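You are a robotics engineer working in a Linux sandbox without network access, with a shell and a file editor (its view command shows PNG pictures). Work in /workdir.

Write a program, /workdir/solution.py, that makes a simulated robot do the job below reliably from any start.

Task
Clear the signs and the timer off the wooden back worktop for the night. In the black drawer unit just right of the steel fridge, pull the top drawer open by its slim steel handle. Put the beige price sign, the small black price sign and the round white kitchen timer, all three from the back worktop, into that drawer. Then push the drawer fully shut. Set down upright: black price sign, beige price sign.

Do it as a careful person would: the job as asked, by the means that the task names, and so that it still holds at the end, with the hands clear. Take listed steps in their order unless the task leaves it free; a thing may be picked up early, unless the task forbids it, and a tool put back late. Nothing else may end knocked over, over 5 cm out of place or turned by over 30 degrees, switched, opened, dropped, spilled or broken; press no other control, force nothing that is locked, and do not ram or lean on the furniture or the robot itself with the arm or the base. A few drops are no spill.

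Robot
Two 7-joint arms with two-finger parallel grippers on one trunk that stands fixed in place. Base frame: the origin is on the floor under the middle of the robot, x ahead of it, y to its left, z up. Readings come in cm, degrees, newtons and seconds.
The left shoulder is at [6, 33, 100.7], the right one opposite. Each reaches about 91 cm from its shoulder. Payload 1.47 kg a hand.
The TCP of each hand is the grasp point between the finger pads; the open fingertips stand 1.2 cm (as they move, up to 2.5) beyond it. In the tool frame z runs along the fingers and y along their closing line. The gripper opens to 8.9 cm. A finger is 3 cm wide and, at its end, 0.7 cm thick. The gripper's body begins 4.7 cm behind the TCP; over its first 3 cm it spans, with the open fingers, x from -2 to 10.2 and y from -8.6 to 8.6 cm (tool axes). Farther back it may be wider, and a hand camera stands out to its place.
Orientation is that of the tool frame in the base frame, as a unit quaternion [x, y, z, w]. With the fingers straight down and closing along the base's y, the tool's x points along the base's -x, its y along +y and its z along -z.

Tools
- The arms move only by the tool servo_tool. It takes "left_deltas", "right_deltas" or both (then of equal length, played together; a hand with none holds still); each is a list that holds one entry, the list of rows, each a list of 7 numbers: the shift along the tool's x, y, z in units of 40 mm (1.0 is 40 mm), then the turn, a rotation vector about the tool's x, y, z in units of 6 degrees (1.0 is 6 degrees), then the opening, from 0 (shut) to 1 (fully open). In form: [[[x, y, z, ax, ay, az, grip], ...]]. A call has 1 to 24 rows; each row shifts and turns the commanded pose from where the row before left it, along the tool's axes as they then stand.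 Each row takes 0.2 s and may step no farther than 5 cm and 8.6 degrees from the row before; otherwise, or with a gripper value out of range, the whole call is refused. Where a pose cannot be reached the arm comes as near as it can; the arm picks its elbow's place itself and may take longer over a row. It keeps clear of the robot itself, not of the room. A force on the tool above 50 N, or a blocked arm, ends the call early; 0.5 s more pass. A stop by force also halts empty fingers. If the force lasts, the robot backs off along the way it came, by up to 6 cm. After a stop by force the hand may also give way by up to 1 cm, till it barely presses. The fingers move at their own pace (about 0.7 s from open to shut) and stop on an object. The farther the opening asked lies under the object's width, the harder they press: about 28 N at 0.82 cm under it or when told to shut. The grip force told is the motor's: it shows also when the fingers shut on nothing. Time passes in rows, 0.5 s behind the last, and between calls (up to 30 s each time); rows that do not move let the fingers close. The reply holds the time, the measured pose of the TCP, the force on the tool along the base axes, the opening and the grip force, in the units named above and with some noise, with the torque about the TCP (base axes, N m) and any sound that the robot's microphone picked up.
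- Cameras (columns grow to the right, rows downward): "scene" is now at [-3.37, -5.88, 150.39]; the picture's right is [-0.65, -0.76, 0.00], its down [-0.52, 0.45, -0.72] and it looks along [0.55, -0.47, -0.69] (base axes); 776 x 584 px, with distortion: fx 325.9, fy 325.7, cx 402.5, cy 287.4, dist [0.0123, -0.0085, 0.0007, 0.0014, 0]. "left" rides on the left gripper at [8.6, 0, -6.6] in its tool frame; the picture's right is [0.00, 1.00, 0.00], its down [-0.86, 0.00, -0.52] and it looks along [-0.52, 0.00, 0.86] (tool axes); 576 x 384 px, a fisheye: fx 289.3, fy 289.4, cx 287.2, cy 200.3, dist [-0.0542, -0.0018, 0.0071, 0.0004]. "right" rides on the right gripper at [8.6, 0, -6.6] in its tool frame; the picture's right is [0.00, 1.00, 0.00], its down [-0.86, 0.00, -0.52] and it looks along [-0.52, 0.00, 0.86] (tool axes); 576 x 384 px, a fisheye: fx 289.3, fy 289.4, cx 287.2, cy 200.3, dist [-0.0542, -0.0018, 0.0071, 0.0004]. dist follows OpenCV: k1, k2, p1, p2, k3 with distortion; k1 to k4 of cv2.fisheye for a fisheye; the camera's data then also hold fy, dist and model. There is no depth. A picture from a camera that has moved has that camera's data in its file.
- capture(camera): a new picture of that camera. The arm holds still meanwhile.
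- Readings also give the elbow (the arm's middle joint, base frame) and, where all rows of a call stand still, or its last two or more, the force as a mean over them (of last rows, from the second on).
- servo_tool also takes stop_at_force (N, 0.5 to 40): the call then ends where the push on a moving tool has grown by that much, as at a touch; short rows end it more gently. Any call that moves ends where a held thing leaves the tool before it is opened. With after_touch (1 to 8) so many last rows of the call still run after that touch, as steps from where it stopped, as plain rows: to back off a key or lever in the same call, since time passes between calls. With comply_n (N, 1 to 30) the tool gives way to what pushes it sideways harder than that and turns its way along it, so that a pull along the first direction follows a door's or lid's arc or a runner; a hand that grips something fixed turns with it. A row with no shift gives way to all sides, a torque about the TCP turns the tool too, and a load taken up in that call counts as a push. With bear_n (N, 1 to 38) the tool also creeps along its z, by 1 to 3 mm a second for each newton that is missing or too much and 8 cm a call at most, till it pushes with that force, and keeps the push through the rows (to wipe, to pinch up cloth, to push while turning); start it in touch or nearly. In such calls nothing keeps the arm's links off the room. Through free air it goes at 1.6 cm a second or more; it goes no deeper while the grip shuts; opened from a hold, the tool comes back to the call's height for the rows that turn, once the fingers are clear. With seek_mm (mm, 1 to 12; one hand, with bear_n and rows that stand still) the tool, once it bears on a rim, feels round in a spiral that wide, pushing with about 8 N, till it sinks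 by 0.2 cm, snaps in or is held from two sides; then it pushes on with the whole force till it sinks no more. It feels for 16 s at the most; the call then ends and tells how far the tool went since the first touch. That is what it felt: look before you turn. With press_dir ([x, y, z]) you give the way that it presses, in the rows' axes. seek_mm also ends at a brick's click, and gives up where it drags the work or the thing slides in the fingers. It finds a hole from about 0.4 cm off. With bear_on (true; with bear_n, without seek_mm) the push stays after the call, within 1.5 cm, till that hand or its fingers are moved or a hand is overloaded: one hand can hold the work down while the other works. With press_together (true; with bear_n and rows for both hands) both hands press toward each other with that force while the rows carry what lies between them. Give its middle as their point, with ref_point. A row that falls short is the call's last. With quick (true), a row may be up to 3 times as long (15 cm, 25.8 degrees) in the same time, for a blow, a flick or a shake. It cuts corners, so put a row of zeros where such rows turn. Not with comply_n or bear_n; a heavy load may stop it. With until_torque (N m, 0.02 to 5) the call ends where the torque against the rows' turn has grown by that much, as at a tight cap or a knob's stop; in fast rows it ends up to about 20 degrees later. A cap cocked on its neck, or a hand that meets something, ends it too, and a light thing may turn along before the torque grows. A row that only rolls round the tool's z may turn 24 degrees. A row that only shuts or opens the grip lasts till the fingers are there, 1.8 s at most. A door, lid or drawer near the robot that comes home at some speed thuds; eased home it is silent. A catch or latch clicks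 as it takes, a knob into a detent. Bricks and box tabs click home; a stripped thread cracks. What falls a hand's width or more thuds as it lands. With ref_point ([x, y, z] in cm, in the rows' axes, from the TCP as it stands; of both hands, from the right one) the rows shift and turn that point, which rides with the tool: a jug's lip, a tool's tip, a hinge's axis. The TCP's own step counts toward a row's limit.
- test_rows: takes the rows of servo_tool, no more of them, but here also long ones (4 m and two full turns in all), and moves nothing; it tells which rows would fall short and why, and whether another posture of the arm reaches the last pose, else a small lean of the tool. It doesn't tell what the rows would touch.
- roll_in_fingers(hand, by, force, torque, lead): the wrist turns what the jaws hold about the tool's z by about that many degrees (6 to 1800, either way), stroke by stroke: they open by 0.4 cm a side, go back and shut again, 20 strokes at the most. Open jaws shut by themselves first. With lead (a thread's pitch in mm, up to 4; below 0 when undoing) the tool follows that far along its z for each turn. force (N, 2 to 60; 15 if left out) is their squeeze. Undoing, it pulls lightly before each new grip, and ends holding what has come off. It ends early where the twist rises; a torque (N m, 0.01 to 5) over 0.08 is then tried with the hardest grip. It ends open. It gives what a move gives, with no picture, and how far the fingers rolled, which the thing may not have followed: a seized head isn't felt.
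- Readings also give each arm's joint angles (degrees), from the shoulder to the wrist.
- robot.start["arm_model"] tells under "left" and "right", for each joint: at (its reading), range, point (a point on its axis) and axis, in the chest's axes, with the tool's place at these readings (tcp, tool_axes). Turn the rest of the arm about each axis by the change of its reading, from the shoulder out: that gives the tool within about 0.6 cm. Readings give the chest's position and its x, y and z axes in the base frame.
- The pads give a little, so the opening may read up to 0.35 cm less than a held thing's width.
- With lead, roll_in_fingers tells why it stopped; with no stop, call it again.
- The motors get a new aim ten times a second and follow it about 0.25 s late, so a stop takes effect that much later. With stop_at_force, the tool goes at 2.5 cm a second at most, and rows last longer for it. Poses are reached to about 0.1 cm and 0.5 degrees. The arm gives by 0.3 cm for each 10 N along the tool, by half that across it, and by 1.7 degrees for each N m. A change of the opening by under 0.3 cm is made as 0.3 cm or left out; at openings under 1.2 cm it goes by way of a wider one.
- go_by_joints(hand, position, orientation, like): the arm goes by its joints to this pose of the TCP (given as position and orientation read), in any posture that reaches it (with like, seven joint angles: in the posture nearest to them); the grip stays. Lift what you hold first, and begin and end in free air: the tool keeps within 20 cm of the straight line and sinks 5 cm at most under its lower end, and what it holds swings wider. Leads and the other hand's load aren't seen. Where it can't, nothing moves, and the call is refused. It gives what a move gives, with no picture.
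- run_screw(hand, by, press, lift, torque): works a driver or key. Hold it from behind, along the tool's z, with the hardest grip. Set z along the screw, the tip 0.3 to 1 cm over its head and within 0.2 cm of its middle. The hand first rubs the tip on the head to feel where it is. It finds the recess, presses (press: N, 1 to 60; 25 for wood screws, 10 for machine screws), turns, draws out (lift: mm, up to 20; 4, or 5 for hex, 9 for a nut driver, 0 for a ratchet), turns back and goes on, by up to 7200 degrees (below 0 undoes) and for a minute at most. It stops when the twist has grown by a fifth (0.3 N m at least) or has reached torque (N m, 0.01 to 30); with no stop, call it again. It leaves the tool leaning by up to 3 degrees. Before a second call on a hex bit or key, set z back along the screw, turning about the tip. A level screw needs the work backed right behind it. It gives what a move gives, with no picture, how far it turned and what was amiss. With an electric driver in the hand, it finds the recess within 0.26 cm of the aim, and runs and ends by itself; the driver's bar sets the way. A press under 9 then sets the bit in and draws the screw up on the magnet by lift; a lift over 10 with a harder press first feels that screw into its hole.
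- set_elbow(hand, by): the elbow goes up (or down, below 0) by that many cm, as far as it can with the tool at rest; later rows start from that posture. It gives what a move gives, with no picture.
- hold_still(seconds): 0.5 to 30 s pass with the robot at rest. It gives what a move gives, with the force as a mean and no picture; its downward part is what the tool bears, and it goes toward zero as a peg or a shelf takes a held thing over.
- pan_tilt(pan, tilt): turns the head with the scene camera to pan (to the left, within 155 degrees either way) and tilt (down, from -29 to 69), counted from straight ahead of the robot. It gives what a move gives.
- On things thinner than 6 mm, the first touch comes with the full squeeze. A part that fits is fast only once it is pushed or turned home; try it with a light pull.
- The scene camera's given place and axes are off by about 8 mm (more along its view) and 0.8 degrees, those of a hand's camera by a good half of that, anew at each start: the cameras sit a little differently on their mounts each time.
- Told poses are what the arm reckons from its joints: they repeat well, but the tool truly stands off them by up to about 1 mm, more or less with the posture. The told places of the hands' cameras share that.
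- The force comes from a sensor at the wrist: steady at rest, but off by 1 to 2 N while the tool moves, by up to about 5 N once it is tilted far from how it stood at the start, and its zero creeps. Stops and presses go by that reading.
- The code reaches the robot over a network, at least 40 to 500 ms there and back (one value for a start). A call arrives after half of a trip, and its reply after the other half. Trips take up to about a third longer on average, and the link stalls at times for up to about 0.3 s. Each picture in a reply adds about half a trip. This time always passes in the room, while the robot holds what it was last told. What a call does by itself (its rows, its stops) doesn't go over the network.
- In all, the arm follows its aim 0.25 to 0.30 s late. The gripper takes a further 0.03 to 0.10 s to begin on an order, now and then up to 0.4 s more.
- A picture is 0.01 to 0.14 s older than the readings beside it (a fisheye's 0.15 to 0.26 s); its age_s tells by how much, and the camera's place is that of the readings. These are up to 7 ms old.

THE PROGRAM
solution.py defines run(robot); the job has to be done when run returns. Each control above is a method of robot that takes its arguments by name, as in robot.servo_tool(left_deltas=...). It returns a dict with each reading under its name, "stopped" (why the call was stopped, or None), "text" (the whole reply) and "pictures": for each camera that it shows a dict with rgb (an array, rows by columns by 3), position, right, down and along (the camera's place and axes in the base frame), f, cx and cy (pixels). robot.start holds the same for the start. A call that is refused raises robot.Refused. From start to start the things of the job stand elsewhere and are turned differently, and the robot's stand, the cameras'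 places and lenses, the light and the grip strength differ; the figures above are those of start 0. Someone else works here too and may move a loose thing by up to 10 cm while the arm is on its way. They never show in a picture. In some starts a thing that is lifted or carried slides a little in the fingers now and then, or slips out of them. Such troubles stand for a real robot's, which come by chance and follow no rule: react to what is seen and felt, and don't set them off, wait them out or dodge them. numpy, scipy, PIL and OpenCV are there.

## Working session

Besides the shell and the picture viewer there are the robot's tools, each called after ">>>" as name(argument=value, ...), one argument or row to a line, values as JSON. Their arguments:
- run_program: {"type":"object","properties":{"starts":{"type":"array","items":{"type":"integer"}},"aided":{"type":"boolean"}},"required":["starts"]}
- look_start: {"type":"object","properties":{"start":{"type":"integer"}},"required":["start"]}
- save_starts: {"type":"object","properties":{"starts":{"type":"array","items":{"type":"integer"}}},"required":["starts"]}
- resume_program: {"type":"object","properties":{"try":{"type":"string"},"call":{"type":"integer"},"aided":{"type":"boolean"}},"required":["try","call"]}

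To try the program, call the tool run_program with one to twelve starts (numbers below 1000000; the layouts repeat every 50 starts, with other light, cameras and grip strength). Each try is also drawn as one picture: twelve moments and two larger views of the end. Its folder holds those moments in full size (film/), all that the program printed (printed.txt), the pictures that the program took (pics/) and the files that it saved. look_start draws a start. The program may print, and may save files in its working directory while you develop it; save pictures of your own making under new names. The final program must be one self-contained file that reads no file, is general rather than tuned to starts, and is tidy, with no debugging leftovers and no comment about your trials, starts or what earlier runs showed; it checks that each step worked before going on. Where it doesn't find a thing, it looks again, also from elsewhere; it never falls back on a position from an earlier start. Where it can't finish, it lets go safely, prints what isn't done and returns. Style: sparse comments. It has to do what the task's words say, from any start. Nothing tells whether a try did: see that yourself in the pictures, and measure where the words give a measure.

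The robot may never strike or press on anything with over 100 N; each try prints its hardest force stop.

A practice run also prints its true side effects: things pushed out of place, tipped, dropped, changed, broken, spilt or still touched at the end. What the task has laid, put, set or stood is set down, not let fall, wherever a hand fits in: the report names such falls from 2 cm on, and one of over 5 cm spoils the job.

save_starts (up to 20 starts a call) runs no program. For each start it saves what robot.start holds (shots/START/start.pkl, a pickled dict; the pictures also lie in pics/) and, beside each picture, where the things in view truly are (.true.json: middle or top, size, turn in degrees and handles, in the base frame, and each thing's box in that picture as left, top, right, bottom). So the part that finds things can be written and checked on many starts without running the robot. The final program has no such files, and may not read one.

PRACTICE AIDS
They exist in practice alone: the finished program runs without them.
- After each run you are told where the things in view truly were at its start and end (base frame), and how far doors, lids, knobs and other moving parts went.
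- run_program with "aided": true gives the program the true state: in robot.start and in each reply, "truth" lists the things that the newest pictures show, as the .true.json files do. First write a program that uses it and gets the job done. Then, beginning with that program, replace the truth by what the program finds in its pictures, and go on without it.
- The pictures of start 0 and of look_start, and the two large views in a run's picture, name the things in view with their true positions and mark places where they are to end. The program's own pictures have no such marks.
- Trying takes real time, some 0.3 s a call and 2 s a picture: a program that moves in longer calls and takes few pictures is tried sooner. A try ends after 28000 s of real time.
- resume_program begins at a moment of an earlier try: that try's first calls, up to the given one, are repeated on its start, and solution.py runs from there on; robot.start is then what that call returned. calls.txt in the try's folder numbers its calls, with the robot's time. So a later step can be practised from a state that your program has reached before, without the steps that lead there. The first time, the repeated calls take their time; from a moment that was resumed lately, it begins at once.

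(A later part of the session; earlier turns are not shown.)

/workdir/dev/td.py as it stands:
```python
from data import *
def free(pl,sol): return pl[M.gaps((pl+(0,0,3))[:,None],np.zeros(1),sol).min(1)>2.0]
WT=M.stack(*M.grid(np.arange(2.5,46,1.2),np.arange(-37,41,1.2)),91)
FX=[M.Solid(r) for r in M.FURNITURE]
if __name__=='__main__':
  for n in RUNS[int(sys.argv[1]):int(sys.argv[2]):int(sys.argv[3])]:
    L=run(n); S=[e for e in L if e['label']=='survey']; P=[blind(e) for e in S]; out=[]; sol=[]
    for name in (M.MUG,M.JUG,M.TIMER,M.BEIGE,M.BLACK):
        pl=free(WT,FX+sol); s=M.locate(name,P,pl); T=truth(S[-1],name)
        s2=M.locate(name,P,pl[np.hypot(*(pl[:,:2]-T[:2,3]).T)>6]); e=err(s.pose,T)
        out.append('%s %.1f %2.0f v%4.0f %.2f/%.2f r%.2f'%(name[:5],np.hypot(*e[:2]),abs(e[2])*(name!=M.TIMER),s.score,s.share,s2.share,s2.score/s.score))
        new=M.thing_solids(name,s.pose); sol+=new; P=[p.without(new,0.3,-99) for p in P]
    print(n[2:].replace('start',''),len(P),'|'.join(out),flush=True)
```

>>> run_program(
  starts=[53],
)

```text
start 53: the program ran to its end; ended at 422 s after 177 calls; force stops 0; side effects: none; picture: runs/025_start53/film.png
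truly, at the start (base frame, cm): top right back counter drawer middle [78.6, 14.0, 78.8], slid to 3.0 (shut 0.0, open 47.5); kitchen timer middle [81.9, -7.9, 92.7], turned -150.0 degrees; price sign middle [73.3, -3.9, 93.9], turned 81.0 degrees; beige price sign middle [63.2, -4.3, 95.0], turned 145.0 degrees; oven door middle [60.1, -41.0, 122.9], turned to 0.0 degrees (shut 0.0, open 88.0)
truly, at the end (base frame, cm): top right back counter drawer middle [81.6, 14.0, 78.8], slid to 0.0 (shut 0.0, open 47.5); kitchen timer middle [80.8, 11.8, 78.5], turned -91.0 degrees; price sign middle [71.1, 0.3, 79.6], turned -30.0 degrees; beige price sign middle [74.8, 21.7, 80.8], turned 90.0 degrees; oven stop key middle [60.2, -29.3, 153.0], slid to -0.0 (shut 0.0, open 0.2); oven time dial middle [59.1, -29.3, 147.5], turned to 0.0 degrees (shut 0.0, open 180.0); oven start key middle [60.2, -52.7, 153.0], slid to -0.0 (shut 0.0, open 0.2); oven door middle [60.1, -41.0, 122.9], turned to 0.0 degrees (shut 0.0, open 88.0); right espresso machine steam knob middle [65.6, 60.5, 129.2], turned to 0.0 degrees (shut 0.0, open 90.0)
truly, parts that move: top right back counter drawer slides from 0 (shut) to 475 (open) mm: 30 at the start, -0 to 286.4 on the way, 0 at the end; oven door turns from 0 (shut) to 88 (open) degrees: 0 at the start, 0 to 0 on the way, 0 at the end; right espresso machine steam knob turns from 0 (shut) to 90 (open) degrees: 0 at the start, 0 to 0 on the way, 0 at the end; dial turns from 0 (shut) to 355 (open) degrees: 0 at the start, 0 to 3.9 on the way, 1 at the end; coffee grinder speed dial turns from 0 (shut) to 120 (open) degrees: 0 at the start, 0 to 0 on the way, 0 at the end; right espresso machine brew knob turns from 0 (shut) to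 60 (open) degrees: 0 at the start, 0 to 0 on the way, 0 at the end; oven power switch turns from -9 (shut) to 9 (open) degrees: 9 at the start, 9 to 9 on the way, 9 at the end; second right back counter drawer slides from 0 (shut) to 475 (open) mm: 0 at the start, 0 to 0 on the way, 0 at the end
Done.
```

```bash
cd /workdir; cat runs/025_start53/notes.txt; ls runs/025_start53
```

```text
mount [ 0.  0. -0.]
mount [-57.  -14.    0.6]
SWING right 28.00 [ -0. -35.   0.  95.   1.  25.  -1.] [ 10. -28.   7. 114.  -5. -20.  10.] [-15. -29.  14. 108. -46. -25.  60.] None
mount [-56.9 -14.4   0.2]
drawer 3.20 pic 9 t 56.00
 sight mug [3, 4, 5, 6, 7, 8, 9] [ 14.2   7.4  91.  -74.8]  [1198]
 sight jug [3, 4, 5, 6, 7, 8, 9] [ 12.9  19.8  91.  -82.1]  [499]
 sight timer [3, 4, 5, 6, 7, 8, 9] [ 25.  -21.9  91.   -0. ]  [550]
 sight beige sign [3, 4, 5, 6, 7, 8, 9] [  7.4 -16.5  91.  144.7]  [743]
 sight black sign [3, 4, 5, 6, 7, 8, 9] [ 17.7 -18.   91.   80.1]  [295]
stroke right 28.72 1.12
drawer 28.60 pic 10 t 94.40
plan timer right 2.57 8.90 pitch 60.00 [0. 0.] 3.74 [-9.1 -5.  76.8 60. ] cpu 1
 sight beige sign [11] [  7.4 -16.5  91.  144.9]  [330, 129, 68]
 sight beige sign [11, 12] [  7.3 -16.7  91.  145. ]  [485, 84, 66]
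plan beige sign right 0.50 4.60 pitch 78.00 [0. 0.] 1.03 [-9.1  7.5 76.8 90. ] cpu 1
picked beige sign 0.29 t 135.80
  press 4.40 [-10.1  10.1  82.5] 0.29
carried beige sign [-9.1  7.6 76.8 89.9] 
 sight beige sign [14] [-8.9  7.5 76.8 90.6]  [345, 108, 98]
 sight beige sign [14, 15] [-9.   7.5 76.8 90.5]  [381, 84, 64]
SWING left 180.70 [ 25.  -7.  -5. 105. -11.  74. -59.] [ 14.  29.  14. 134.  -3. -61.  -6.] [ -7.  34.  40. 134.   2. -61. -22.] None
 sight black sign [16] [ 17.5 -18.3  91.   74.2]  [64, 54, 29]
SWING right 194.90 [ 19. -16.  18. 113.  -4.  33. -12.] [ 29.  26. -16. 139. -18. -67.  12.] [ 51.  32. -41. 138. -19. -70.  25.] None
 sight black sign [16, 17] [ 17.5 -18.1  91.   81.6]  [229, 56, 35]
plan black sign right 1.43 4.60 pitch 74.00 [0. 0.] 1.48 [-15.1 -15.   76.8 -30. ] cpu 1
picked black sign 0.29 t 215.10
  press -0.30 [-14.4 -13.8  82. ] 0.29
  press 3.00 [-14.4 -13.8  81.6] 0.29
carried black sign [-15.1 -15.   76.8 -30.2] 
 sight black sign [19] [-15.  -15.   76.8 -31.4]  [181, 98, 47]
 sight black sign [19, 20] [-14.9 -15.   76.8 -30. ]  [293, 64, 51]
 sight timer [21] [ 24.9 -22.1  91.   -0. ]  [173, 46]
 sight timer [21, 22] [ 25.  -21.9  91.   -0. ]  [366, 64]
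plan timer right 2.64 8.90 pitch 60.00 [0. 0.] 1.57 [-7.1 -5.  76.8 60. ] cpu 2
picked timer 6.17 t 286.70
  press 4.20 [-7.4 -5.3 83. ] 5.69
carried timer [-6.9 -4.8 76.8 60.1] 
 sight timer [24] [-4.8 -2.1 76.8 -0. ]  [123, 48]
 sight timer [24, 25] [-4.7 -2.1 76.8 -0. ]  [226, 48]
 sight beige sign [26] [-8.8  7.7 76.8 90. ]  [303, 95, 68]
 sight beige sign [26, 27] [-8.9  7.6 76.8 90.5]  [360, 85, 48]
 sight black sign [28] [-15.1 -14.9  76.8 -31.3]  [190, 104, 51]
 sight black sign [28, 29] [-15.  -15.   76.8 -30.3]  [304, 71, 50]
stroke right 14.34 1.12
drawer 14.60 pic 30 t 390.30
  press 13.68 [-0.5 -4.  80.6] 1.15
stroke right 0.23 1.15
drawer 0.20 pic 31 t 416.60
cpu 48.02
calls.txt
film
film.png
log.pkl
notes.txt
pics
printed.txt
solution.py
```

View /workdir/runs/025_start53/film.png

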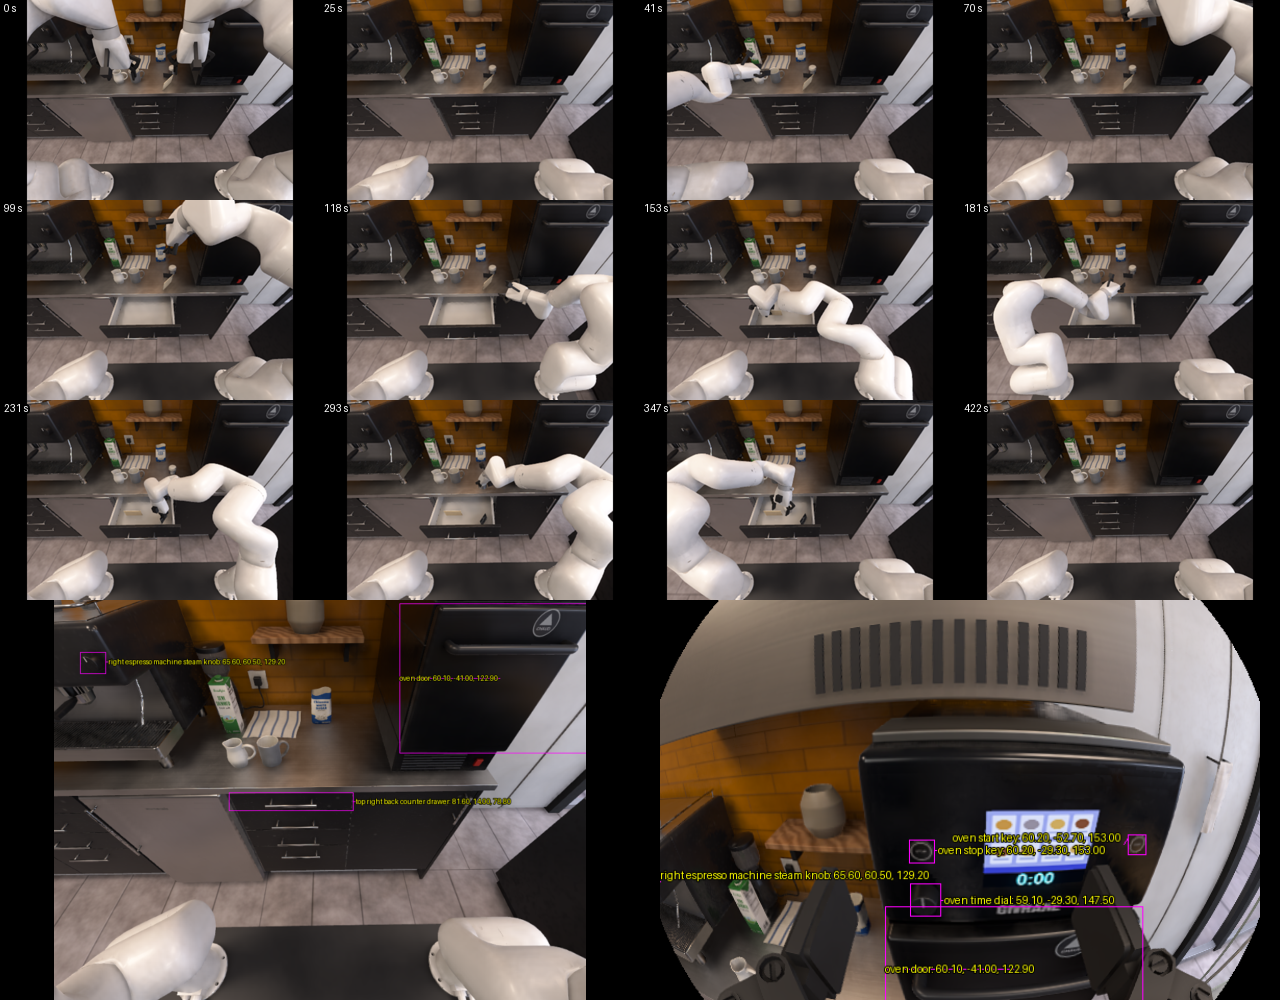

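>>> run_program(
  starts=[50,51,52,54,55,56,57,58,59,60],
)

```text
start 50: the program ran to its end; ended at 414 s after 164 calls; force stops 0; side effects: none; picture: runs/026_start50/film.png
truly, at the start (base frame, cm): top right back counter drawer middle [69.0, -42.1, 78.8], slid to 3.0 (shut 0.0, open 47.5); kitchen timer middle [36.6, -52.9, 92.7], turned -51.0 degrees; price sign middle [61.5, -35.6, 93.9], turned -143.0 degrees; beige price sign middle [67.7, -46.7, 95.0], turned 109.0 degrees; dial middle [36.6, -52.9, 95.8], turned to 0.0 degrees (shut 0.0, open 355.0); oven door middle [17.0, -67.9, 122.9], turned to 0.0 degrees (shut 0.0, open 88.0); oven time dial middle [24.6, -58.9, 147.5], turned to 0.0 degrees (shut 0.0, open 180.0); oven power switch middle [9.5, -77.6, 97.5], turned to 9.0 degrees (shut -9.0, open 9.0)
truly, at the end (base frame, cm): top right back counter drawer middle [71.1, -44.2, 78.8], slid to -0.0 (shut 0.0, open 47.5)
truly, parts that move: top right back counter drawer slides from 0 (shut) to 475 (open) mm: 30 at the start, -0 to 279.3 on the way, -0 at the end; dial turns from 0 (shut) to 355 (open) degrees: 0 at the start, 0 to 0 on the way, 0 at the end; oven door turns from 0 (shut) to 88 (open) degrees: 0 at the start, 0 to 0 on the way, 0 at the end; oven time dial turns from 0 (shut) to 180 (open) degrees: 0 at the start, 0 to 0 on the way, 0 at the end; oven power switch turns from -9 (shut) to 9 (open) degrees: 9 at the start, 9 to 9 on the way, 9 at the end; right espresso machine brew knob turns from 0 (shut) to 60 (open) degrees: 0 at the start, 0 to 0 on the way, 0 at the end; second right back counter drawer slides from 0 (shut) to 475 (open) mm: 0 at the start, 0 to 0 on the way, 0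 at the end; third right back counter drawer slides from 0 (shut) to 475 (open) mm: 0 at the start, 0 to 0 on the way, 0 at the end
Done.

start 51: the program ran to its end; ended at 506 s after 206 calls; force stops 0; side effects: none; picture: runs/026_start51/film.png
truly, at the start (base frame, cm): top right back counter drawer middle [68.5, 4.0, 78.8], slid to 3.0 (shut 0.0, open 47.5); kitchen timer middle [64.1, -29.8, 92.7], turned 97.0 degrees; price sign middle [71.6, 14.7, 93.9], turned 103.0 degrees; beige price sign middle [53.2, -25.2, 95.0], turned 63.0 degrees; mug middle [62.0, 21.1, 95.7], turned -70.0 degrees; oven door middle [50.1, -51.0, 122.9], turned to 0.0 degrees (shut 0.0, open 88.0); dial middle [64.1, -29.8, 95.8], turned to 0.0 degrees (shut 0.0, open 355.0); milk jug middle [60.0, 33.1, 96.0], turned -90.0 degrees; right espresso machine steam knob middle [55.6, 50.5, 129.2], turned to 0.0 degrees (shut 0.0, open 90.0)
truly, at the end (base frame, cm): top right back counter drawer middle [71.5, 4.0, 78.8], slid to 0.0 (shut 0.0, open 47.5); price sign middle [69.2, -8.4, 79.6], turned 60.0 degrees; beige price sign middle [62.0, 14.5, 80.8], turned -60.0 degrees; oven stop key middle [50.2, -39.3, 153.0], slid to -0.0 (shut 0.0, open 0.2); oven time dial middle [49.1, -39.3, 147.5], turned to 0.0 degrees (shut 0.0, open 180.0); oven start key middle [50.2, -62.7, 153.0], slid to -0.0 (shut 0.0, open 0.2); right espresso machine steam knob middle [55.6, 50.5, 129.2], turned to 0.0 degrees (shut 0.0, open 90.0); espresso cup middle [73.2, 57.0, 140.5], turned -155.0 degrees; oven door middle [50.1, -51.0, 122.9], turned to 0.0 degrees (shut 0.0, open 88.0); right espresso machine brew knob middle [55.6, 69.0, 128.6], turned to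 0.0 degrees (shut 0.0, open 60.0); espresso cup middle [72.0, 67.0, 140.5], turned -164.0 degrees
truly, parts that move: top right back counter drawer slides from 0 (shut) to 475 (open) mm: 30 at the start, -0 to 288.4 on the way, 0 at the end; oven door turns from 0 (shut) to 88 (open) degrees: 0 at the start, 0 to 0 on the way, 0 at the end; dial turns from 0 (shut) to 355 (open) degrees: 0 at the start, 0 to 0.1 on the way, 0.1 at the end; right espresso machine steam knob turns from 0 (shut) to 90 (open) degrees: 0 at the start, 0 to 0 on the way, 0 at the end; coffee grinder speed dial turns from 0 (shut) to 120 (open) degrees: 0 at the start, 0 to 0 on the way, 0 at the end; oven power switch turns from -9 (shut) to 9 (open) degrees: 9 at the start, 9 to 9 on the way, 9 at the end; second right back counter drawer slides from 0 (shut) to 475 (open) mm: 0 at the start, 0 to 0 on the way, 0 at the end; third right back counter drawer slides from 0 (shut) to 475 (open) mm: 0 at the start, 0 to 0 on the way, 0 at the end
Done.

start 52: the program ran to its end; ended at 505 s after 225 calls; force stops 0; side effects: none; picture: runs/026_start52/film.png
truly, at the start (base frame, cm): top right back counter drawer middle [83.5, 9.0, 78.8], slid to 3.0 (shut 0.0, open 47.5); kitchen timer middle [77.9, -24.2, 92.7], turned 117.0 degrees; price sign middle [79.5, -0.4, 93.9], turned -110.0 degrees; beige price sign middle [90.0, -12.1, 95.0], turned -103.0 degrees; oven door middle [65.1, -46.0, 122.9], turned to 0.0 degrees (shut 0.0, open 88.0)
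truly, at the end (base frame, cm): top right back counter drawer middle [86.5, 9.0, 78.8], slid to 0.0 (shut 0.0, open 47.5); kitchen timer middle [81.4, -3.5, 78.5], turned 118.0 degrees; top right back counter drawer inside top [93.1, 9.0, 76.8], turned -90.0 degrees; price sign middle [82.1, 12.9, 79.6], turned -135.0 degrees; beige price sign middle [78.8, 22.3, 80.8], turned -163.0 degrees; oven stop key middle [65.2, -34.3, 153.0], slid to -0.0 (shut 0.0, open 0.2); oven time dial middle [64.1, -34.3, 147.5], turned to 0.0 degrees (shut 0.0, open 180.0); oven start key middle [65.2, -57.7, 153.0], slid to -0.0 (shut 0.0, open 0.2); right espresso machine steam knob middle [70.6, 55.5, 129.2], turned to 0.0 degrees (shut 0.0, open 90.0)
truly, parts that move: top right back counter drawer slides from 0 (shut) to 475 (open) mm: 30 at the start, -0 to 288.7 on the way, 0 at the end; oven door turns from 0 (shut) to 88 (open) degrees: 0 at the start, 0 to 0 on the way, 0 at the end; right espresso machine steam knob turns from 0 (shut) to 90 (open) degrees: 0 at the start, 0 to 0 on the way, 0 at the end; dial turns from 0 (shut) to 355 (open) degrees: 0 at the start, 0 to 0 on the way, 0 at the end; oven power switch turns from -9 (shut) to 9 (open) degrees: 9 at the start, 9 to 9 on the way, 9 at the end; second right back counter drawer slides from 0 (shut) to 475 (open) mm: 0 at the start, 0 to 0 on the way, 0 at the end; third right back counter drawer slides from 0 (shut) to 475 (open) mm: 0 at the start, 0 to 0 on the way, 0 at the end; oven stop key slides from 0 (shut) to 2 (open) mm: -0 at the start, -0 to -0 on the way, -0 at the end
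Done.

start 54: the program ran to its end; ended at 978 s after 420 calls; force stops 0; side effects: none; picture: runs/026_start54/film.png
truly, at the start (base frame, cm): top right back counter drawer middle [73.6, 14.0, 78.8], slid to 3.0 (shut 0.0, open 47.5); kitchen timer middle [62.9, -19.0, 92.7], turned 125.0 degrees; price sign middle [72.9, 3.1, 93.9], turned -32.0 degrees; beige price sign middle [57.9, -4.1, 95.0], turned -100.0 degrees; oven door middle [55.1, -41.0, 122.9], turned to 0.0 degrees (shut 0.0, open 88.0); dial middle [62.9, -19.0, 95.8], turned to 0.0 degrees (shut 0.0, open 355.0); mug middle [67.0, 17.8, 95.7], turned -70.0 degrees; milk jug middle [65.0, 29.8, 96.0], turned -90.0 degrees
truly, at the end (base frame, cm): top right back counter drawer middle [76.6, 14.0, 78.8], slid to 0.0 (shut 0.0, open 47.5); kitchen timer middle [75.3, -0.9, 78.5], turned 155.0 degrees; top right back counter drawer inside top [83.1, 14.0, 76.8], turned -90.0 degrees; price sign middle [65.7, 8.1, 79.6], turned -138.0 degrees; beige price sign middle [71.3, 19.1, 80.8], turned -90.0 degrees; oven stop key middle [55.2, -29.3, 153.0], slid to -0.0 (shut 0.0, open 0.2); oven time dial middle [54.1, -29.3, 147.5], turned to 0.0 degrees (shut 0.0, open 180.0); oven start key middle [55.2, -52.7, 153.0], slid to -0.0 (shut 0.0, open 0.2); oven door middle [55.1, -41.0, 122.9], turned to 0.0 degrees (shut 0.0, open 88.0)
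truly, parts that move: top right back counter drawer slides from 0 (shut) to 475 (open) mm: 30 at the start, -0 to 288.7 on the way, 0 at the end; oven door turns from 0 (shut) to 88 (open) degrees: 0 at the start, 0 to 0 on the way, 0 at the end; dial turns from 0 (shut) to 355 (open) degrees: 0 at the start, 0 to 0 on the way, 0 at the end; coffee grinder speed dial turns from 0 (shut) to 120 (open) degrees: 0 at the start, 0 to 0 on the way, 0 at the end; right espresso machine steam knob turns from 0 (shut) to 90 (open) degrees: 0 at the start, 0 to 0 on the way, 0 at the end; right espresso machine brew knob turns from 0 (shut) to 60 (open) degrees: 0 at the start, 0 to 0 on the way, 0 at the end; oven power switch turns from -9 (shut) to 9 (open) degrees: 9 at the start, 9 to 9 on the way, 9 at the end; second right back counter drawer slides from 0 (shut) to 475 (open) mm: 0 at the start, 0 to 0 on the way, 0 at the end
Left for now: the black sign does not get into the drawer.
Done.

start 55: the program ran to its end; ended at 455 s after 184 calls; force stops 0; side effects: none; picture: runs/026_start55/film.png
truly, at the start (base frame, cm): top right back counter drawer middle [78.6, 19.0, 78.8], slid to 3.0 (shut 0.0, open 47.5); kitchen timer middle [78.1, 12.1, 92.7], turned 174.0 degrees; price sign middle [64.8, 5.3, 93.9], turned -106.0 degrees; beige price sign middle [73.4, -4.3, 95.0], turned 77.0 degrees; oven door middle [60.1, -36.0, 122.9], turned to 0.0 degrees (shut 0.0, open 88.0); oven time dial middle [59.1, -24.3, 147.5], turned to 0.0 degrees (shut 0.0, open 180.0)
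truly, at the end (base frame, cm): top right back counter drawer middle [81.6, 19.0, 78.8], slid to 0.0 (shut 0.0, open 47.5); kitchen timer middle [80.0, 26.5, 78.5], turned -171.0 degrees; price sign middle [71.5, 23.6, 79.6], turned -105.0 degrees; beige price sign middle [74.6, 9.6, 80.8], turned 60.0 degrees; oven stop key middle [60.2, -24.3, 153.0], slid to -0.0 (shut 0.0, open 0.2); oven time dial middle [59.1, -24.3, 147.5], turned to 0.0 degrees (shut 0.0, open 180.0); oven start key middle [60.2, -47.7, 153.0], slid to -0.0 (shut 0.0, open 0.2); oven door middle [60.1, -36.0, 122.9], turned to 0.0 degrees (shut 0.0, open 88.0); right espresso machine steam knob middle [65.6, 65.5, 129.2], turned to 0.0 degrees (shut 0.0, open 90.0)
truly, parts that move: top right back counter drawer slides from 0 (shut) to 475 (open) mm: 30 at the start, -0 to 287.9 on the way, 0 at the end; oven door turns from 0 (shut) to 88 (open) degrees: 0 at the start, 0 to 0 on the way, 0 at the end; oven time dial turns from 0 (shut) to 180 (open) degrees: 0 at the start, 0 to 0 on the way, 0 at the end; right espresso machine steam knob turns from 0 (shut) to 90 (open) degrees: 0 at the start, 0 to 0 on the way, 0 at the end; dial turns from 0 (shut) to 355 (open) degrees: 0 at the start, 0 to 0.1 on the way, 0 at the end; coffee grinder speed dial turns from 0 (shut) to 120 (open) degrees: 0 at the start, 0 to 0 on the way, 0 at the end; oven power switch turns from -9 (shut) to 9 (open) degrees: 9 at the start, 9 to 9 on the way, 9 at the end; second right back counter drawer slides from 0 (shut) to 475 (open) mm: 0 at the start, 0 to 0 on the way, 0 at the end
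Done.

start 56: the program ran to its end; ended at 422 s after 180 calls; force stops 0; side effects: none; picture: runs/026_start56/film.png
truly, at the start (base frame, cm): top right back counter drawer middle [83.6, 19.0, 78.8], slid to 3.0 (shut 0.0, open 47.5); kitchen timer middle [65.0, 2.9, 92.7], turned -12.0 degrees; price sign middle [82.1, 3.7, 93.9], turned -5.0 degrees; beige price sign middle [80.2, -5.7, 95.0], turned 71.0 degrees; oven door middle [65.1, -36.0, 122.9], turned to 0.0 degrees (shut 0.0, open 88.0); dial middle [65.0, 2.9, 95.8], turned to 0.0 degrees (shut 0.0, open 355.0)
truly, at the end (base frame, cm): top right back counter drawer middle [86.6, 19.0, 78.8], slid to 0.0 (shut 0.0, open 47.5); kitchen timer middle [79.1, 9.1, 78.5], turned -43.0 degrees; price sign middle [74.2, 16.4, 79.6], turned -105.0 degrees; beige price sign middle [81.6, 28.1, 80.8], turned 120.0 degrees; oven stop key middle [65.2, -24.3, 153.0], slid to -0.0 (shut 0.0, open 0.2); oven time dial middle [64.1, -24.3, 147.5], turned to 0.0 degrees (shut 0.0, open 180.0); oven start key middle [65.2, -47.7, 153.0], slid to -0.0 (shut 0.0, open 0.2); oven door middle [65.1, -36.0, 122.9], turned to 0.0 degrees (shut 0.0, open 88.0)
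truly, parts that move: top right back counter drawer slides from 0 (shut) to 475 (open) mm: 30 at the start, -0 to 288.1 on the way, 0 at the end; oven door turns from 0 (shut) to 88 (open) degrees: 0 at the start, 0 to 0 on the way, 0 at the end; dial turns from 0 (shut) to 355 (open) degrees: 0 at the start, 0 to 0 on the way, 0 at the end; oven power switch turns from -9 (shut) to 9 (open) degrees: 9 at the start, 9 to 9 on the way, 9 at the end; second right back counter drawer slides from 0 (shut) to 475 (open) mm: 0 at the start, 0 to 0 on the way, 0 at the end; third right back counter drawer slides from 0 (shut) to 475 (open) mm: 0 at the start, 0 to 0 on the way, 0 at the end; coffee grinder speed dial turns from 0 (shut) to 120 (open) degrees: 0 at the start, 0 to 0 on the way, 0 at the end; oven stop key slides from 0 (shut) to 2 (open) mm: -0 at the start, -0 to -0 on the way, -0 at the end
Done.

start 57: the program ran to its end; ended at 420 s after 171 calls; force stops 0; side effects: none; picture: runs/026_start57/film.png
truly, at the start (base frame, cm): top right back counter drawer middle [73.5, -1.0, 78.8], slid to 3.0 (shut 0.0, open 47.5); kitchen timer middle [74.7, -35.5, 92.7], turned 1.0 degrees; price sign middle [83.2, -11.7, 93.9], turned -51.0 degrees; beige price sign middle [57.2, -24.0, 95.0], turned -165.0 degrees; oven door middle [55.1, -56.0, 122.9], turned to 0.0 degrees (shut 0.0, open 88.0); mug middle [67.0, 8.7, 95.7], turned -70.0 degrees; milk jug middle [65.0, 20.7, 96.0], turned -90.0 degrees; right espresso machine steam knob middle [60.6, 45.5, 129.2], turned to 0.0 degrees (shut 0.0, open 90.0)
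truly, at the end (base frame, cm): top right back counter drawer middle [76.5, -1.0, 78.8], slid to 0.0 (shut 0.0, open 47.5); oven stop key middle [55.2, -44.3, 153.0], slid to -0.0 (shut 0.0, open 0.2); oven time dial middle [54.1, -44.3, 147.5], turned to 0.0 degrees (shut 0.0, open 180.0); oven start key middle [55.2, -67.7, 153.0], slid to -0.0 (shut 0.0, open 0.2); right espresso machine steam knob middle [60.6, 45.5, 129.2], turned to 0.0 degrees (shut 0.0, open 90.0); oven door middle [55.1, -56.0, 122.9], turned to 0.0 degrees (shut 0.0, open 88.0)
truly, parts that move: top right back counter drawer slides from 0 (shut) to 475 (open) mm: 30 at the start, -0 to 288.9 on the way, 0 at the end; oven door turns from 0 (shut) to 88 (open) degrees: 0 at the start, 0 to 0 on the way, 0 at the end; right espresso machine steam knob turns from 0 (shut) to 90 (open) degrees: 0 at the start, 0 to 0 on the way, 0 at the end; coffee grinder speed dial turns from 0 (shut) to 120 (open) degrees: 0 at the start, 0 to 0 on the way, 0 at the end; dial turns from 0 (shut) to 355 (open) degrees: 0 at the start, 0 to 0 on the way, 0 at the end; right espresso machine brew knob turns from 0 (shut) to 60 (open) degrees: 0 at the start, 0 to 0 on the way, 0 at the end; second right back counter drawer slides from 0 (shut) to 475 (open) mm: 0 at the start, 0 to 0 on the way, 0 at the end; third right back counter drawer slides from 0 (shut) to 475 (open) mm: 0 at the start, 0 to 0 on the way, 0 at the end
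Done.

start 58: the program ran to its end; ended at 474 s after 197 calls; force stops 0; side effects: none; picture: runs/026_start58/film.png
truly, at the start (base frame, cm): top right back counter drawer middle [73.5, 9.0, 78.8], slid to 3.0 (shut 0.0, open 47.5); kitchen timer middle [88.9, -13.8, 92.7], turned -67.0 degrees; price sign middle [65.0, -13.7, 93.9], turned 109.0 degrees; beige price sign middle [82.0, 1.2, 95.0], turned 49.0 degrees; oven door middle [55.1, -46.0, 122.9], turned to 0.0 degrees (shut 0.0, open 88.0); mug middle [72.5, 23.0, 95.7], turned -70.0 degrees
truly, at the end (base frame, cm): top right back counter drawer middle [76.5, 9.0, 78.8], slid to -0.0 (shut 0.0, open 47.5); kitchen timer middle [69.0, 6.5, 78.5], turned -41.0 degrees; price sign middle [70.5, -4.5, 79.6], turned 90.0 degrees; beige price sign middle [71.1, 18.9, 80.8], turned 90.0 degrees; oven stop key middle [55.2, -34.3, 153.0], slid to -0.0 (shut 0.0, open 0.2); oven time dial middle [54.1, -34.3, 147.5], turned to 0.0 degrees (shut 0.0, open 180.0); oven start key middle [55.2, -57.7, 153.0], slid to -0.0 (shut 0.0, open 0.2); right espresso machine steam knob middle [60.6, 55.5, 129.2], turned to 0.0 degrees (shut 0.0, open 90.0); oven door middle [55.1, -46.0, 122.9], turned to 0.0 degrees (shut 0.0, open 88.0)
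truly, parts that move: top right back counter drawer slides from 0 (shut) to 475 (open) mm: 30 at the start, -0 to 288.1 on the way, -0 at the end; oven door turns from 0 (shut) to 88 (open) degrees: 0 at the start, 0 to 0 on the way, 0 at the end; right espresso machine steam knob turns from 0 (shut) to 90 (open) degrees: 0 at the start, 0 to 0 on the way, 0 at the end; coffee grinder speed dial turns from 0 (shut) to 120 (open) degrees: 0 at the start, 0 to 0 on the way, 0 at the end; dial turns from 0 (shut) to 355 (open) degrees: 0 at the start, 0 to 0 on the way, 0 at the end; oven power switch turns from -9 (shut) to 9 (open) degrees: 9 at the start, 9 to 9 on the way, 9 at the end; second right back counter drawer slides from 0 (shut) to 475 (open) mm: 0 at the start, 0 to 0 on the way, 0 at the end; third right back counter drawer slides from 0 (shut) to 475 (open) mm: 0 at the start, 0 to 0 on the way, 0 at the end
Done.

start 59: the program ran to its end; ended at 377 s after 165 calls; force stops 0; side effects: none; picture: runs/026_start59/film.png
truly, at the start (base frame, cm): top right back counter drawer middle [69.0, -49.2, 78.8], slid to 3.0 (shut 0.0, open 47.5); kitchen timer middle [57.1, -57.0, 92.7], turned -76.0 degrees; price sign middle [89.2, -38.9, 93.9], turned -139.0 degrees; beige price sign middle [71.3, -47.9, 95.0], turned -61.0 degrees; dial middle [57.1, -57.0, 95.8], turned to 0.0 degrees (shut 0.0, open 355.0); oven door middle [17.0, -75.0, 122.9], turned to 0.0 degrees (shut 0.0, open 88.0)
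truly, at the end (base frame, cm): top right back counter drawer middle [71.1, -51.3, 78.8], slid to 0.0 (shut 0.0, open 47.5)
truly, parts that move: top right back counter drawer slides from 0 (shut) to 475 (open) mm: 30 at the start, -0 to 273.6 on the way, 0 at the end; dial turns from 0 (shut) to 355 (open) degrees: 0 at the start, 0 to 0.1 on the way, 0 at the end; oven door turns from 0 (shut) to 88 (open) degrees: 0 at the start, 0 to 0 on the way, 0 at the end; right espresso machine steam knob turns from 0 (shut) to 90 (open) degrees: 0 at the start, 0 to 0 on the way, 0 at the end; right espresso machine brew knob turns from 0 (shut) to 60 (open) degrees: 0 at the start, 0 to 0 on the way, 0 at the end; second right back counter drawer slides from 0 (shut) to 475 (open) mm: 0 at the start, 0 to 0 on the way, 0 at the end; third right back counter drawer slides from 0 (shut) to 475 (open) mm: 0 at the start, 0 to 0 on the way, 0 at the end
Done.

start 60: the program ran to its end; ended at 414 s after 174 calls; force stops 0; side effects: none; picture: runs/026_start60/film.png
truly, at the start (base frame, cm): top right back counter drawer middle [78.6, 14.0, 78.8], slid to 3.0 (shut 0.0, open 47.5); kitchen timer middle [75.5, -8.7, 92.7], turned -89.0 degrees; price sign middle [85.6, -0.1, 93.9], turned -149.0 degrees; beige price sign middle [61.4, -0.1, 95.0], turned -132.0 degrees; oven door middle [60.1, -41.0, 122.9], turned to 0.0 degrees (shut 0.0, open 88.0)
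truly, at the end (base frame, cm): top right back counter drawer middle [81.6, 14.0, 78.8], slid to 0.0 (shut 0.0, open 47.5); kitchen timer middle [80.7, 3.8, 78.5], turned -89.0 degrees; top right back counter drawer inside top [88.1, 14.0, 76.8], turned -90.0 degrees; price sign middle [77.5, 13.0, 79.6], turned -120.0 degrees; beige price sign middle [72.3, 21.4, 80.8], turned -90.0 degrees; oven stop key middle [60.2, -29.3, 153.0], slid to -0.0 (shut 0.0, open 0.2); oven time dial middle [59.1, -29.3, 147.5], turned to 0.0 degrees (shut 0.0, open 180.0); oven start key middle [60.2, -52.7, 153.0], slid to -0.0 (shut 0.0, open 0.2); oven door middle [60.1, -41.0, 122.9], turned to 0.0 degrees (shut 0.0, open 88.0); right espresso machine steam knob middle [65.6, 60.5, 129.2], turned to 0.0 degrees (shut 0.0, open 90.0)
truly, parts that move: top right back counter drawer slides from 0 (shut) to 475 (open) mm: 30 at the start, -0 to 285 on the way, 0 at the end; oven door turns from 0 (shut) to 88 (open) degrees: 0 at the start, 0 to 0 on the way, 0 at the end; right espresso machine steam knob turns from 0 (shut) to 90 (open) degrees: 0 at the start, 0 to 0 on the way, 0 at the end; dial turns from 0 (shut) to 355 (open) degrees: 0 at the start, 0 to 0 on the way, 0 at the end; coffee grinder speed dial turns from 0 (shut) to 120 (open) degrees: 0 at the start, 0 to 0 on the way, 0 at the end; oven power switch turns from -9 (shut) to 9 (open) degrees: 9 at the start, 9 to 9 on the way, 9 at the end; second right back counter drawer slides from 0 (shut) to 475 (open) mm: 0 at the start, 0 to 0 on the way, 0 at the end; third right back counter drawer slides from 0 (shut) to 475 (open) mm: 0 at the start, 0 to 0 on the way, 0 at the end
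Done.
```

```bash
cd /workdir; grep -H '^[A-Z]' runs/026_*/notes.txt | sed 's/runs.026_start//; s/.notes.txt//' | grep -v '^54' | cut -c1-200; echo; grep -v 'sight\|SWING' runs/026_start54/notes.txt | cut -c1-170
```

```text
50:SWING left 170.60 [ 46.  32.   4.  84.  22.  16. -29.] [ 62.  39.  -3. 115.  16. -60. -41.] [112.  93. -93. 118.  -8. -52.  63.] None
50:SWING left 248.30 [72. 40. -2. 68. -2. 26. 26.] [ 68.  41.  -2. 110. -11. -56. -29.] [114.  80. -82. 106.  -8. -66.  45.] None
51:SWING right 109.20 [ 62. -47. -17. 118.  -2.  68. -73.] [ 33. -72. -32. 104.   9.  67. -60.] [-20. -39. -37.  99.  62.  97. -93.] None
51:SWING right 109.20 [ 92. -21.  -3. 133. -12.  68. -86.] [ 33. -72. -32. 104.   9.  67. -60.] [-20. -39. -37.  99.  62.  97. -93.] None
51:SWING right 214.50 [ 65.  18. -15. 111.   1.   7. -61.] [ 75.  28. -36. 133.  11. -54.  12.] [ 95.  42. -64. 134.   0. -52.  38.] None
51:SWING right 224.50 [ 61. -15. -16. 118.  19. -26.  -8.] [ 50. -58.   1. 102.  26.   2. -25.] [ 122.  -33.   22.   65.   72.  -63. -142.] None
51:SWING right 224.50 [ 73.  27. -33. 133.  12. -54.  10.] [ 50. -58.   1. 102.  26.   2. -25.] [ 122.  -33.   22.   65.   72.  -63. -142.] None
51:SWING right 302.10 [  -4.  -21.    5.  145.   48.   65. -113.] [  21.  -51.   13.  127.   69.   36. -114.] [ 53. -49.  -1. 131.  34.  18. -92.] None
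52:TIP black sign True right 4.58 [  16.    -8.4   91.  -116. ] 
52:TIP black sign True right 3.87 [  16.3   -8.6   91.  -118.5] 
55:SWING right 102.30 [ 53.  11. -11. 103.  17.  32. -98.] [ 46.  25. -14. 138.  19. -61.  -0.] [ 75.  33. -48. 140.  13. -58.  20.] None
57:SWING right 331.10 [ 46. -35. -23.  72. -30. 108.  47.] [-15. -35.   0.  95.   0.  25.   0.] [-57. -38.  17.  91.  50.  36. -30.] None
58:SWING right 305.60 [ 49.  24.  10. 117. -19. -12.  50.] [ 38.  22.   6. 142.  -2. -64.  -2.] [  3.  30.  46. 142.   4. -64. -22.] None
58:SWING right 305.60 [ 60.  26.  13.  92. -37.  41. 101.] [ 38.  22.   6. 142.  -2. -64.  -2.] [  3.  30.  46. 142.   4. -64. -22.] None
59:SWING right 150.80 [ -6.  16.   2. 101.  13.  13. -16.] [ 13.  24.  -4. 137.  28. -68.  29.] [ 74.  78. -89. 143.  -6. -52. 117.] None
60:SWING right 24.00 [  0. -35.   0.  95.  -0.  25.   0.] [ 10. -28.   6. 114.  -7. -21.  11.] [-16. -29.  14. 108. -46. -26.  59.] None
60:SWING right 37.50 [  0. -35.  -0.  94.   0.  25.  -0.] [  1. -46.  23. 115.  -1.  -6. -13.] [  5. -44.  17. 112. -37.  -4.  19.] None

mount [ 0.  0. -0.]
mount [-52.  -14.3   0.2]
mount [-52.  -14.1  -0.1]
drawer 3.10 pic 9 t 60.70
stroke right 28.90 1.16
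drawer 29.10 pic 10 t 102.60
plan timer right 2.30 8.90 pitch 60.00 [0. 0.] 4.77 [ -9.6 -12.5  76.8  30. ] cpu 5
plan beige sign left 1.49 4.60 pitch 62.00 [0. 0.] 1.87 [-11.6   5.   76.8 -90. ] cpu 2
picked beige sign 0.29 t 139.90
  press 0.10 [-10.4  10.   82.6] 0.29
  press 3.40 [-10.4  10.1  81.7] 0.29
carried beige sign [-11.4   5.   76.8 -90. ] 
plan black sign left 2.52 4.60 pitch 61.00 [0. 0.] 3.96 [ -13.6   -5.    76.8 -165. ] cpu 2
picked black sign 0.29 t 209.80
STOP left 223.80 [-16.1  -7.   88.3] ['stop_at_force'] stopped in row 5 (left hand): the held thing left the tool; the commanded pose is now the measured one
LOST black sign [ -13.7   -5.    76.8 -165.2] 
  press 6.40 [-17.9  -7.4  81.8] 0.00
DRAG black sign left 0.50 [ -15.3   -8.9   76.8 -141.5] on its back
  press 6.80 [-17.6  -7.8  81.6] 0.00
DRAG black sign left 0.51 [ -15.3   -8.9   76.8 -141.4] on its back
  press 5.70 [-17.6  -7.7  81.7] 0.00
DRAG black sign left 0.51 [ -15.3   -8.9   76.8 -141.6] on its back
  press 4.50 [-17.5  -7.7  81.7] 0.00
DRAG black sign left 0.51 [ -15.3   -8.9   76.8 -141.6] on its back
  press 4.40 [-17.7  -7.8  81.7] 0.00
DRAG black sign left 0.51 [ -15.3   -8.9   76.8 -141.3] on its back
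  press 4.70 [-17.5  -7.8  81.6] 0.00
DRAG black sign left 0.51 [ -15.3   -8.9   76.8 -141.7] on its back
  press 5.00 [-17.5  -7.7  81.6] 0.00
DRAG black sign left 0.52 [ -15.3   -8.9   76.8 -142.2] on its back
  press 6.00 [-17.6  -7.7  81.7] 0.00
DRAG black sign left 0.51 [ -15.3   -8.9   76.8 -141.5] on its back
  press 5.90 [-17.6  -7.7  81.7] 0.00
DRAG black sign left 0.51 [ -15.4   -8.9   76.8 -141. ] on its back
  press 6.50 [-17.5  -7.8  81.6] 0.00
DRAG black sign left 0.51 [ -15.3   -8.9   76.8 -141.9] on its back
  press 4.80 [-17.5  -7.6  81.7] 0.00
DRAG black sign left 0.51 [ -15.3   -8.9   76.8 -141.6] on its back
plan timer right 2.97 8.90 pitch 40.00 [0. 0.] 5.75 [ -5.6 -15.   76.8  30. ] cpu 2
picked timer 6.15 t 709.60
  press 0.10 [ -6.3 -14.4  81.4] 6.15
  press 6.10 [ -6.2 -14.3  80.7] 6.15
carried timer [ -5.6 -15.   76.8  30.1] 
STRAYS {'black sign'} 44
STRAYS {'black sign'} 45
  press 5.40 [-17.5  -6.7  82.2] 0.00
DRAG black sign left 0.52 [ -15.4   -5.4   76.8 -141.2] on its back
  press 9.30 [-14.6  -6.4  81.8] 0.00
TIP black sign True left 1.23 [ -17.4   -3.1   76.8 -141.4] 
stroke right 19.87 1.16
drawer 20.00 pic 56 t 917.60
stroke right 7.11 1.16
drawer 7.10 pic 57 t 941.80
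  press 15.02 [-0.3 -4.  80.6] 1.16
stroke right 0.05 1.16
drawer 0.10 pic 58 t 971.30
cpu 102.10
```

```bash
cd /workdir; grep -n 'black\|TIP\|press' runs/026_start52/notes.txt | cut -c1-170; head -12 runs/026_start60/calls.txt | cut -c1-250; cat dev/tv.py dev/data.py | head -70
```

```text
9: sight black sign [3, 4, 5, 6, 7, 8, 9] [  16.3   -8.8   91.  -110.1]  [721]
17:  press 4.70 [-15.8  12.3  87. ] 0.32
21: sight black sign [16] [16.1 -8.3 91.  64.5] on its face [203, 158, 110]
22: sight black sign [16, 17] [16.  -8.4 91.  64. ] on its face [343, 175, 110]
23:  press 3.80 [14.1 -9.5 96.3] 0.00
24:TIP black sign True right 4.58 [  16.    -8.4   91.  -116. ] 
25: sight black sign [18] [  11.1   -5.7   91.  -118.9] on its face [219, 100, 36]
26: sight black sign [18, 19] [  11.1   -5.8   91.  -118.5] on its face [421, 180, 59]
27:  press 4.60 [14.8 -9.8 95.7] 0.00
28:TIP black sign True right 3.87 [  16.3   -8.6   91.  -118.5] 
29: sight black sign [20] [  15.4   -8.2   91.  -120.1]  [232, 45, 44]
30: sight black sign [20, 21] [  15.4   -8.2   91.  -117.6]  [368, 106, 102]
31:plan black sign right 4.64 6.80 pitch 52.00 [-15.  12.] 2.25 [  -9.4    5.    76.8 -135. ] cpu 3
32:picked black sign 0.28 t 304.80
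33:  press 2.20 [-8.5  4.2 81. ] 0.28
34:carried black sign [  -9.4    5.    76.8 -135. ] 
35: sight black sign [23] [  -9.4    4.9   76.8 -136.1]  [226, 145, 60]
36: sight black sign [23, 24] [  -9.4    4.9   76.8 -134.8]  [472, 128, 63]
41:  press 0.00 [ -9.7 -11.7  81.2] 6.21
42:  press 4.50 [ -9.7 -11.7  81. ] 6.21
48: sight black sign [32] [  -9.4    4.8   76.8 -134.9]  [234, 150, 62]
49: sight black sign [32, 33] [  -9.4    4.8   76.8 -134.4]  [482, 151, 65]
52:  press 14.50 [-0.  -0.1 80.5] 1.13
1 8.3 s go_by_joints
2 10.1 s go_by_joints
3 10.2 s capture
4 12.9 s go_by_joints
5 15.0 s go_by_joints
6 16.9 s go_by_joints
7 16.9 s capture
8 19.5 s go_by_joints
9 19.6 s capture
10 21.9 s go_by_joints
11 24.0 s go_by_joints
12 26.6 s go_by_joints
from td import *
def crop(P,T,name,col,half=60,z=2):
    O=M.OUTLINES[name].edges; O=O.reshape(5,12,2,3)[:,:8].reshape(-1,2,3) if name in M.STANDS else O
    u,v,_=P.project(T[None],O.reshape(-1,3)); c=np.array([u.mean(),v.mean()]).clip(half,P.size-half).astype(int)*z
    im=draw(P,T,O[::2],None,col,z); return im[c[1]-half*z:c[1]+half*z,c[0]-half*z:c[0]+half*z]
if __name__=='__main__':
  ims=[]
  for n in sys.argv[1:]:
    L=run(n); S=[e for e in L if e['label']=='survey']; P=[blind(e).without(solids(e,M.BLACK),.3,-99) for e in S]
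    T=truth(S[-1],M.BLACK); pl=free(WT,FX+solids(S[-1],M.BLACK)); s2=M.locate(M.BLACK,P,pl[np.hypot(*(pl[:,:2]-T[:2,3]).T)>6]); print(n,M.placement(T),M.placement(s2.pose))
    for U,col in ((T,(0,255,0)),(s2.pose,(255,0,0))):
        v=[M.OUTLINES[M.BLACK].fit(p,U[None],.15)[0][0] for p in P]; ims+=[crop(P[i],U,M.BLACK,col) for i in np.argsort(v)[::-1][:4]]
  sheet(ims,8)
import sys,pickle,glob,time; sys.path[:0]=['/workdir/dev']
import numpy as np,cv2
from fake import module,Fake
np.set_printoptions(precision=2,suppress=True,linewidth=200)
M,g=module('a_geom.py','b_plan.py','c_vision.py','d_body.py','e_job.py','y_stub.py')
def run(name):
    f=glob.glob(f'/workdir/runs/{name}*/log.pkl')[0]; L=pickle.load(open(f,'rb'))
    for e in L: e['layout']=int(f.split('start')[1].split('/')[0])%50
    cf=f.replace('log.pkl','offs.pkl')
    try: offs=pickle.load(open(cf,'rb'))
    except Exception:
        offs={'scene':np.zeros(3)}
        for h in M.HANDS: offs[h]=np.median([M.camera_offset(M.Picture(pic(e)),tool(e,h)) for e in L if e['cam']==h and e['label'] in ('start','survey')][:3],0)
        pickle.dump(offs,open(cf,'wb'))
    for e in L: e['offset']=offs[e['cam']]
    return L
def tool(e,h): return M.pose(e['reading'][h+'_position'],M.Rotation.from_quat(e['reading'][h+'_orientation']).as_matrix())
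RUNS=[r for r in [f.split('/')[-1] for p in ('022*','021*','012*','019*') for f in sorted(glob.glob('/workdir/runs/'+p))] if r!='012_start13']
def pic(e):
    d=dict(e['pic']); d['rgb']=cv2.imdecode(d.pop('png'),1); return d
def sheet(ims,cols,path='/tmp/sheet.png'):
    ims=list(ims)
    while len(ims)%cols: ims.append(ims[0]*0)
    cv2.imwrite(path,np.vstack([np.hstack(ims[i:i+cols]) for i in range(0,len(ims),cols)])[:,:,::-1])
_st={}
def start(layout):
    if layout not in _st:
        st=pickle.load(open(f'/workdir/shots/{layout}/start.pkl','rb')); _st[layout]={h:M.Arm(st,h) for h in M.HANDS}
    return _st[layout]
def balls(e):
    out=[]
    for h,a in start(e['layout']).items():
        r=e['reading']; c,rad=a.balls(np.array(r[h+'_joint angles'],float),r[h+'_grip_width']); n=len(a.link)
        T=M.pose(r[h+'_position'],M.Rotation.from_quat(r[h+'_orientation']).as_matrix()); gb=M.gripper_balls(r[h+'_grip_width'])
        out+=[np.column_stack([c[0,:n],rad[:n]-1]),np.column_stack([M.apply(T,gb[:,:3]),gb[:,3]-0.2])]
    return np.vstack(out)
def picture(e):
    if 'P' not in e:
        e['P']=M.Picture(pic(e),e['offset'],e['mount']); e['P'].hide_behind_balls(balls(e))
    return e['P']
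def truth(e,name):
    return g['true_pose'](name,e['known'][g['TRUE'][name]],e['mount'])
def draw(P,T,outline,im=None,col=(0,255,0),zoom=1):
    if im is None: im=cv2.resize(P.rgb,None,fx=zoom,fy=zoom,interpolation=cv2.INTER_CUBIC)
    u,v,d=P.project(T[None],outline.reshape(-1,3)); uv=(np.stack([u[0],v[0]],1)+.5)*zoom-.5
    for a,b in uv.reshape(-1,2,2):
        if np.abs(a-b).max()<200*zoom and np.abs(a).max()<2000*zoom: cv2.line(im,tuple((a*16).astype(int).tolist()),tuple((b*16).astype(int).tolist()),col,1,cv2.LINE_AA,4)
    return im
np.set_printoptions(precision=2,suppress=True,linewidth=200)

def out_of(e): return e['known'][g['DRAWER']]['now']
def err(T,U): return np.append((T-U)[:2,3],(M.placement(T)[3]-M.placement(U)[3]+180)%360-180)
def blind(e): return picture(e).without([M.Solid(M.WORKTOP_SLAB)]+[M.Solid(r) for r in M.FURNITURE[5:12]]+M.drawer_solids(out_of(e))[:4])
def known(e): return {k:truth(e,k) for k in g['TRUE'] if g['TRUE'][k] in e['known']}
def solids(e,name): return [s for k,T in known(e).items() if k!=name for s in M.thing_solids(k,T)]
```

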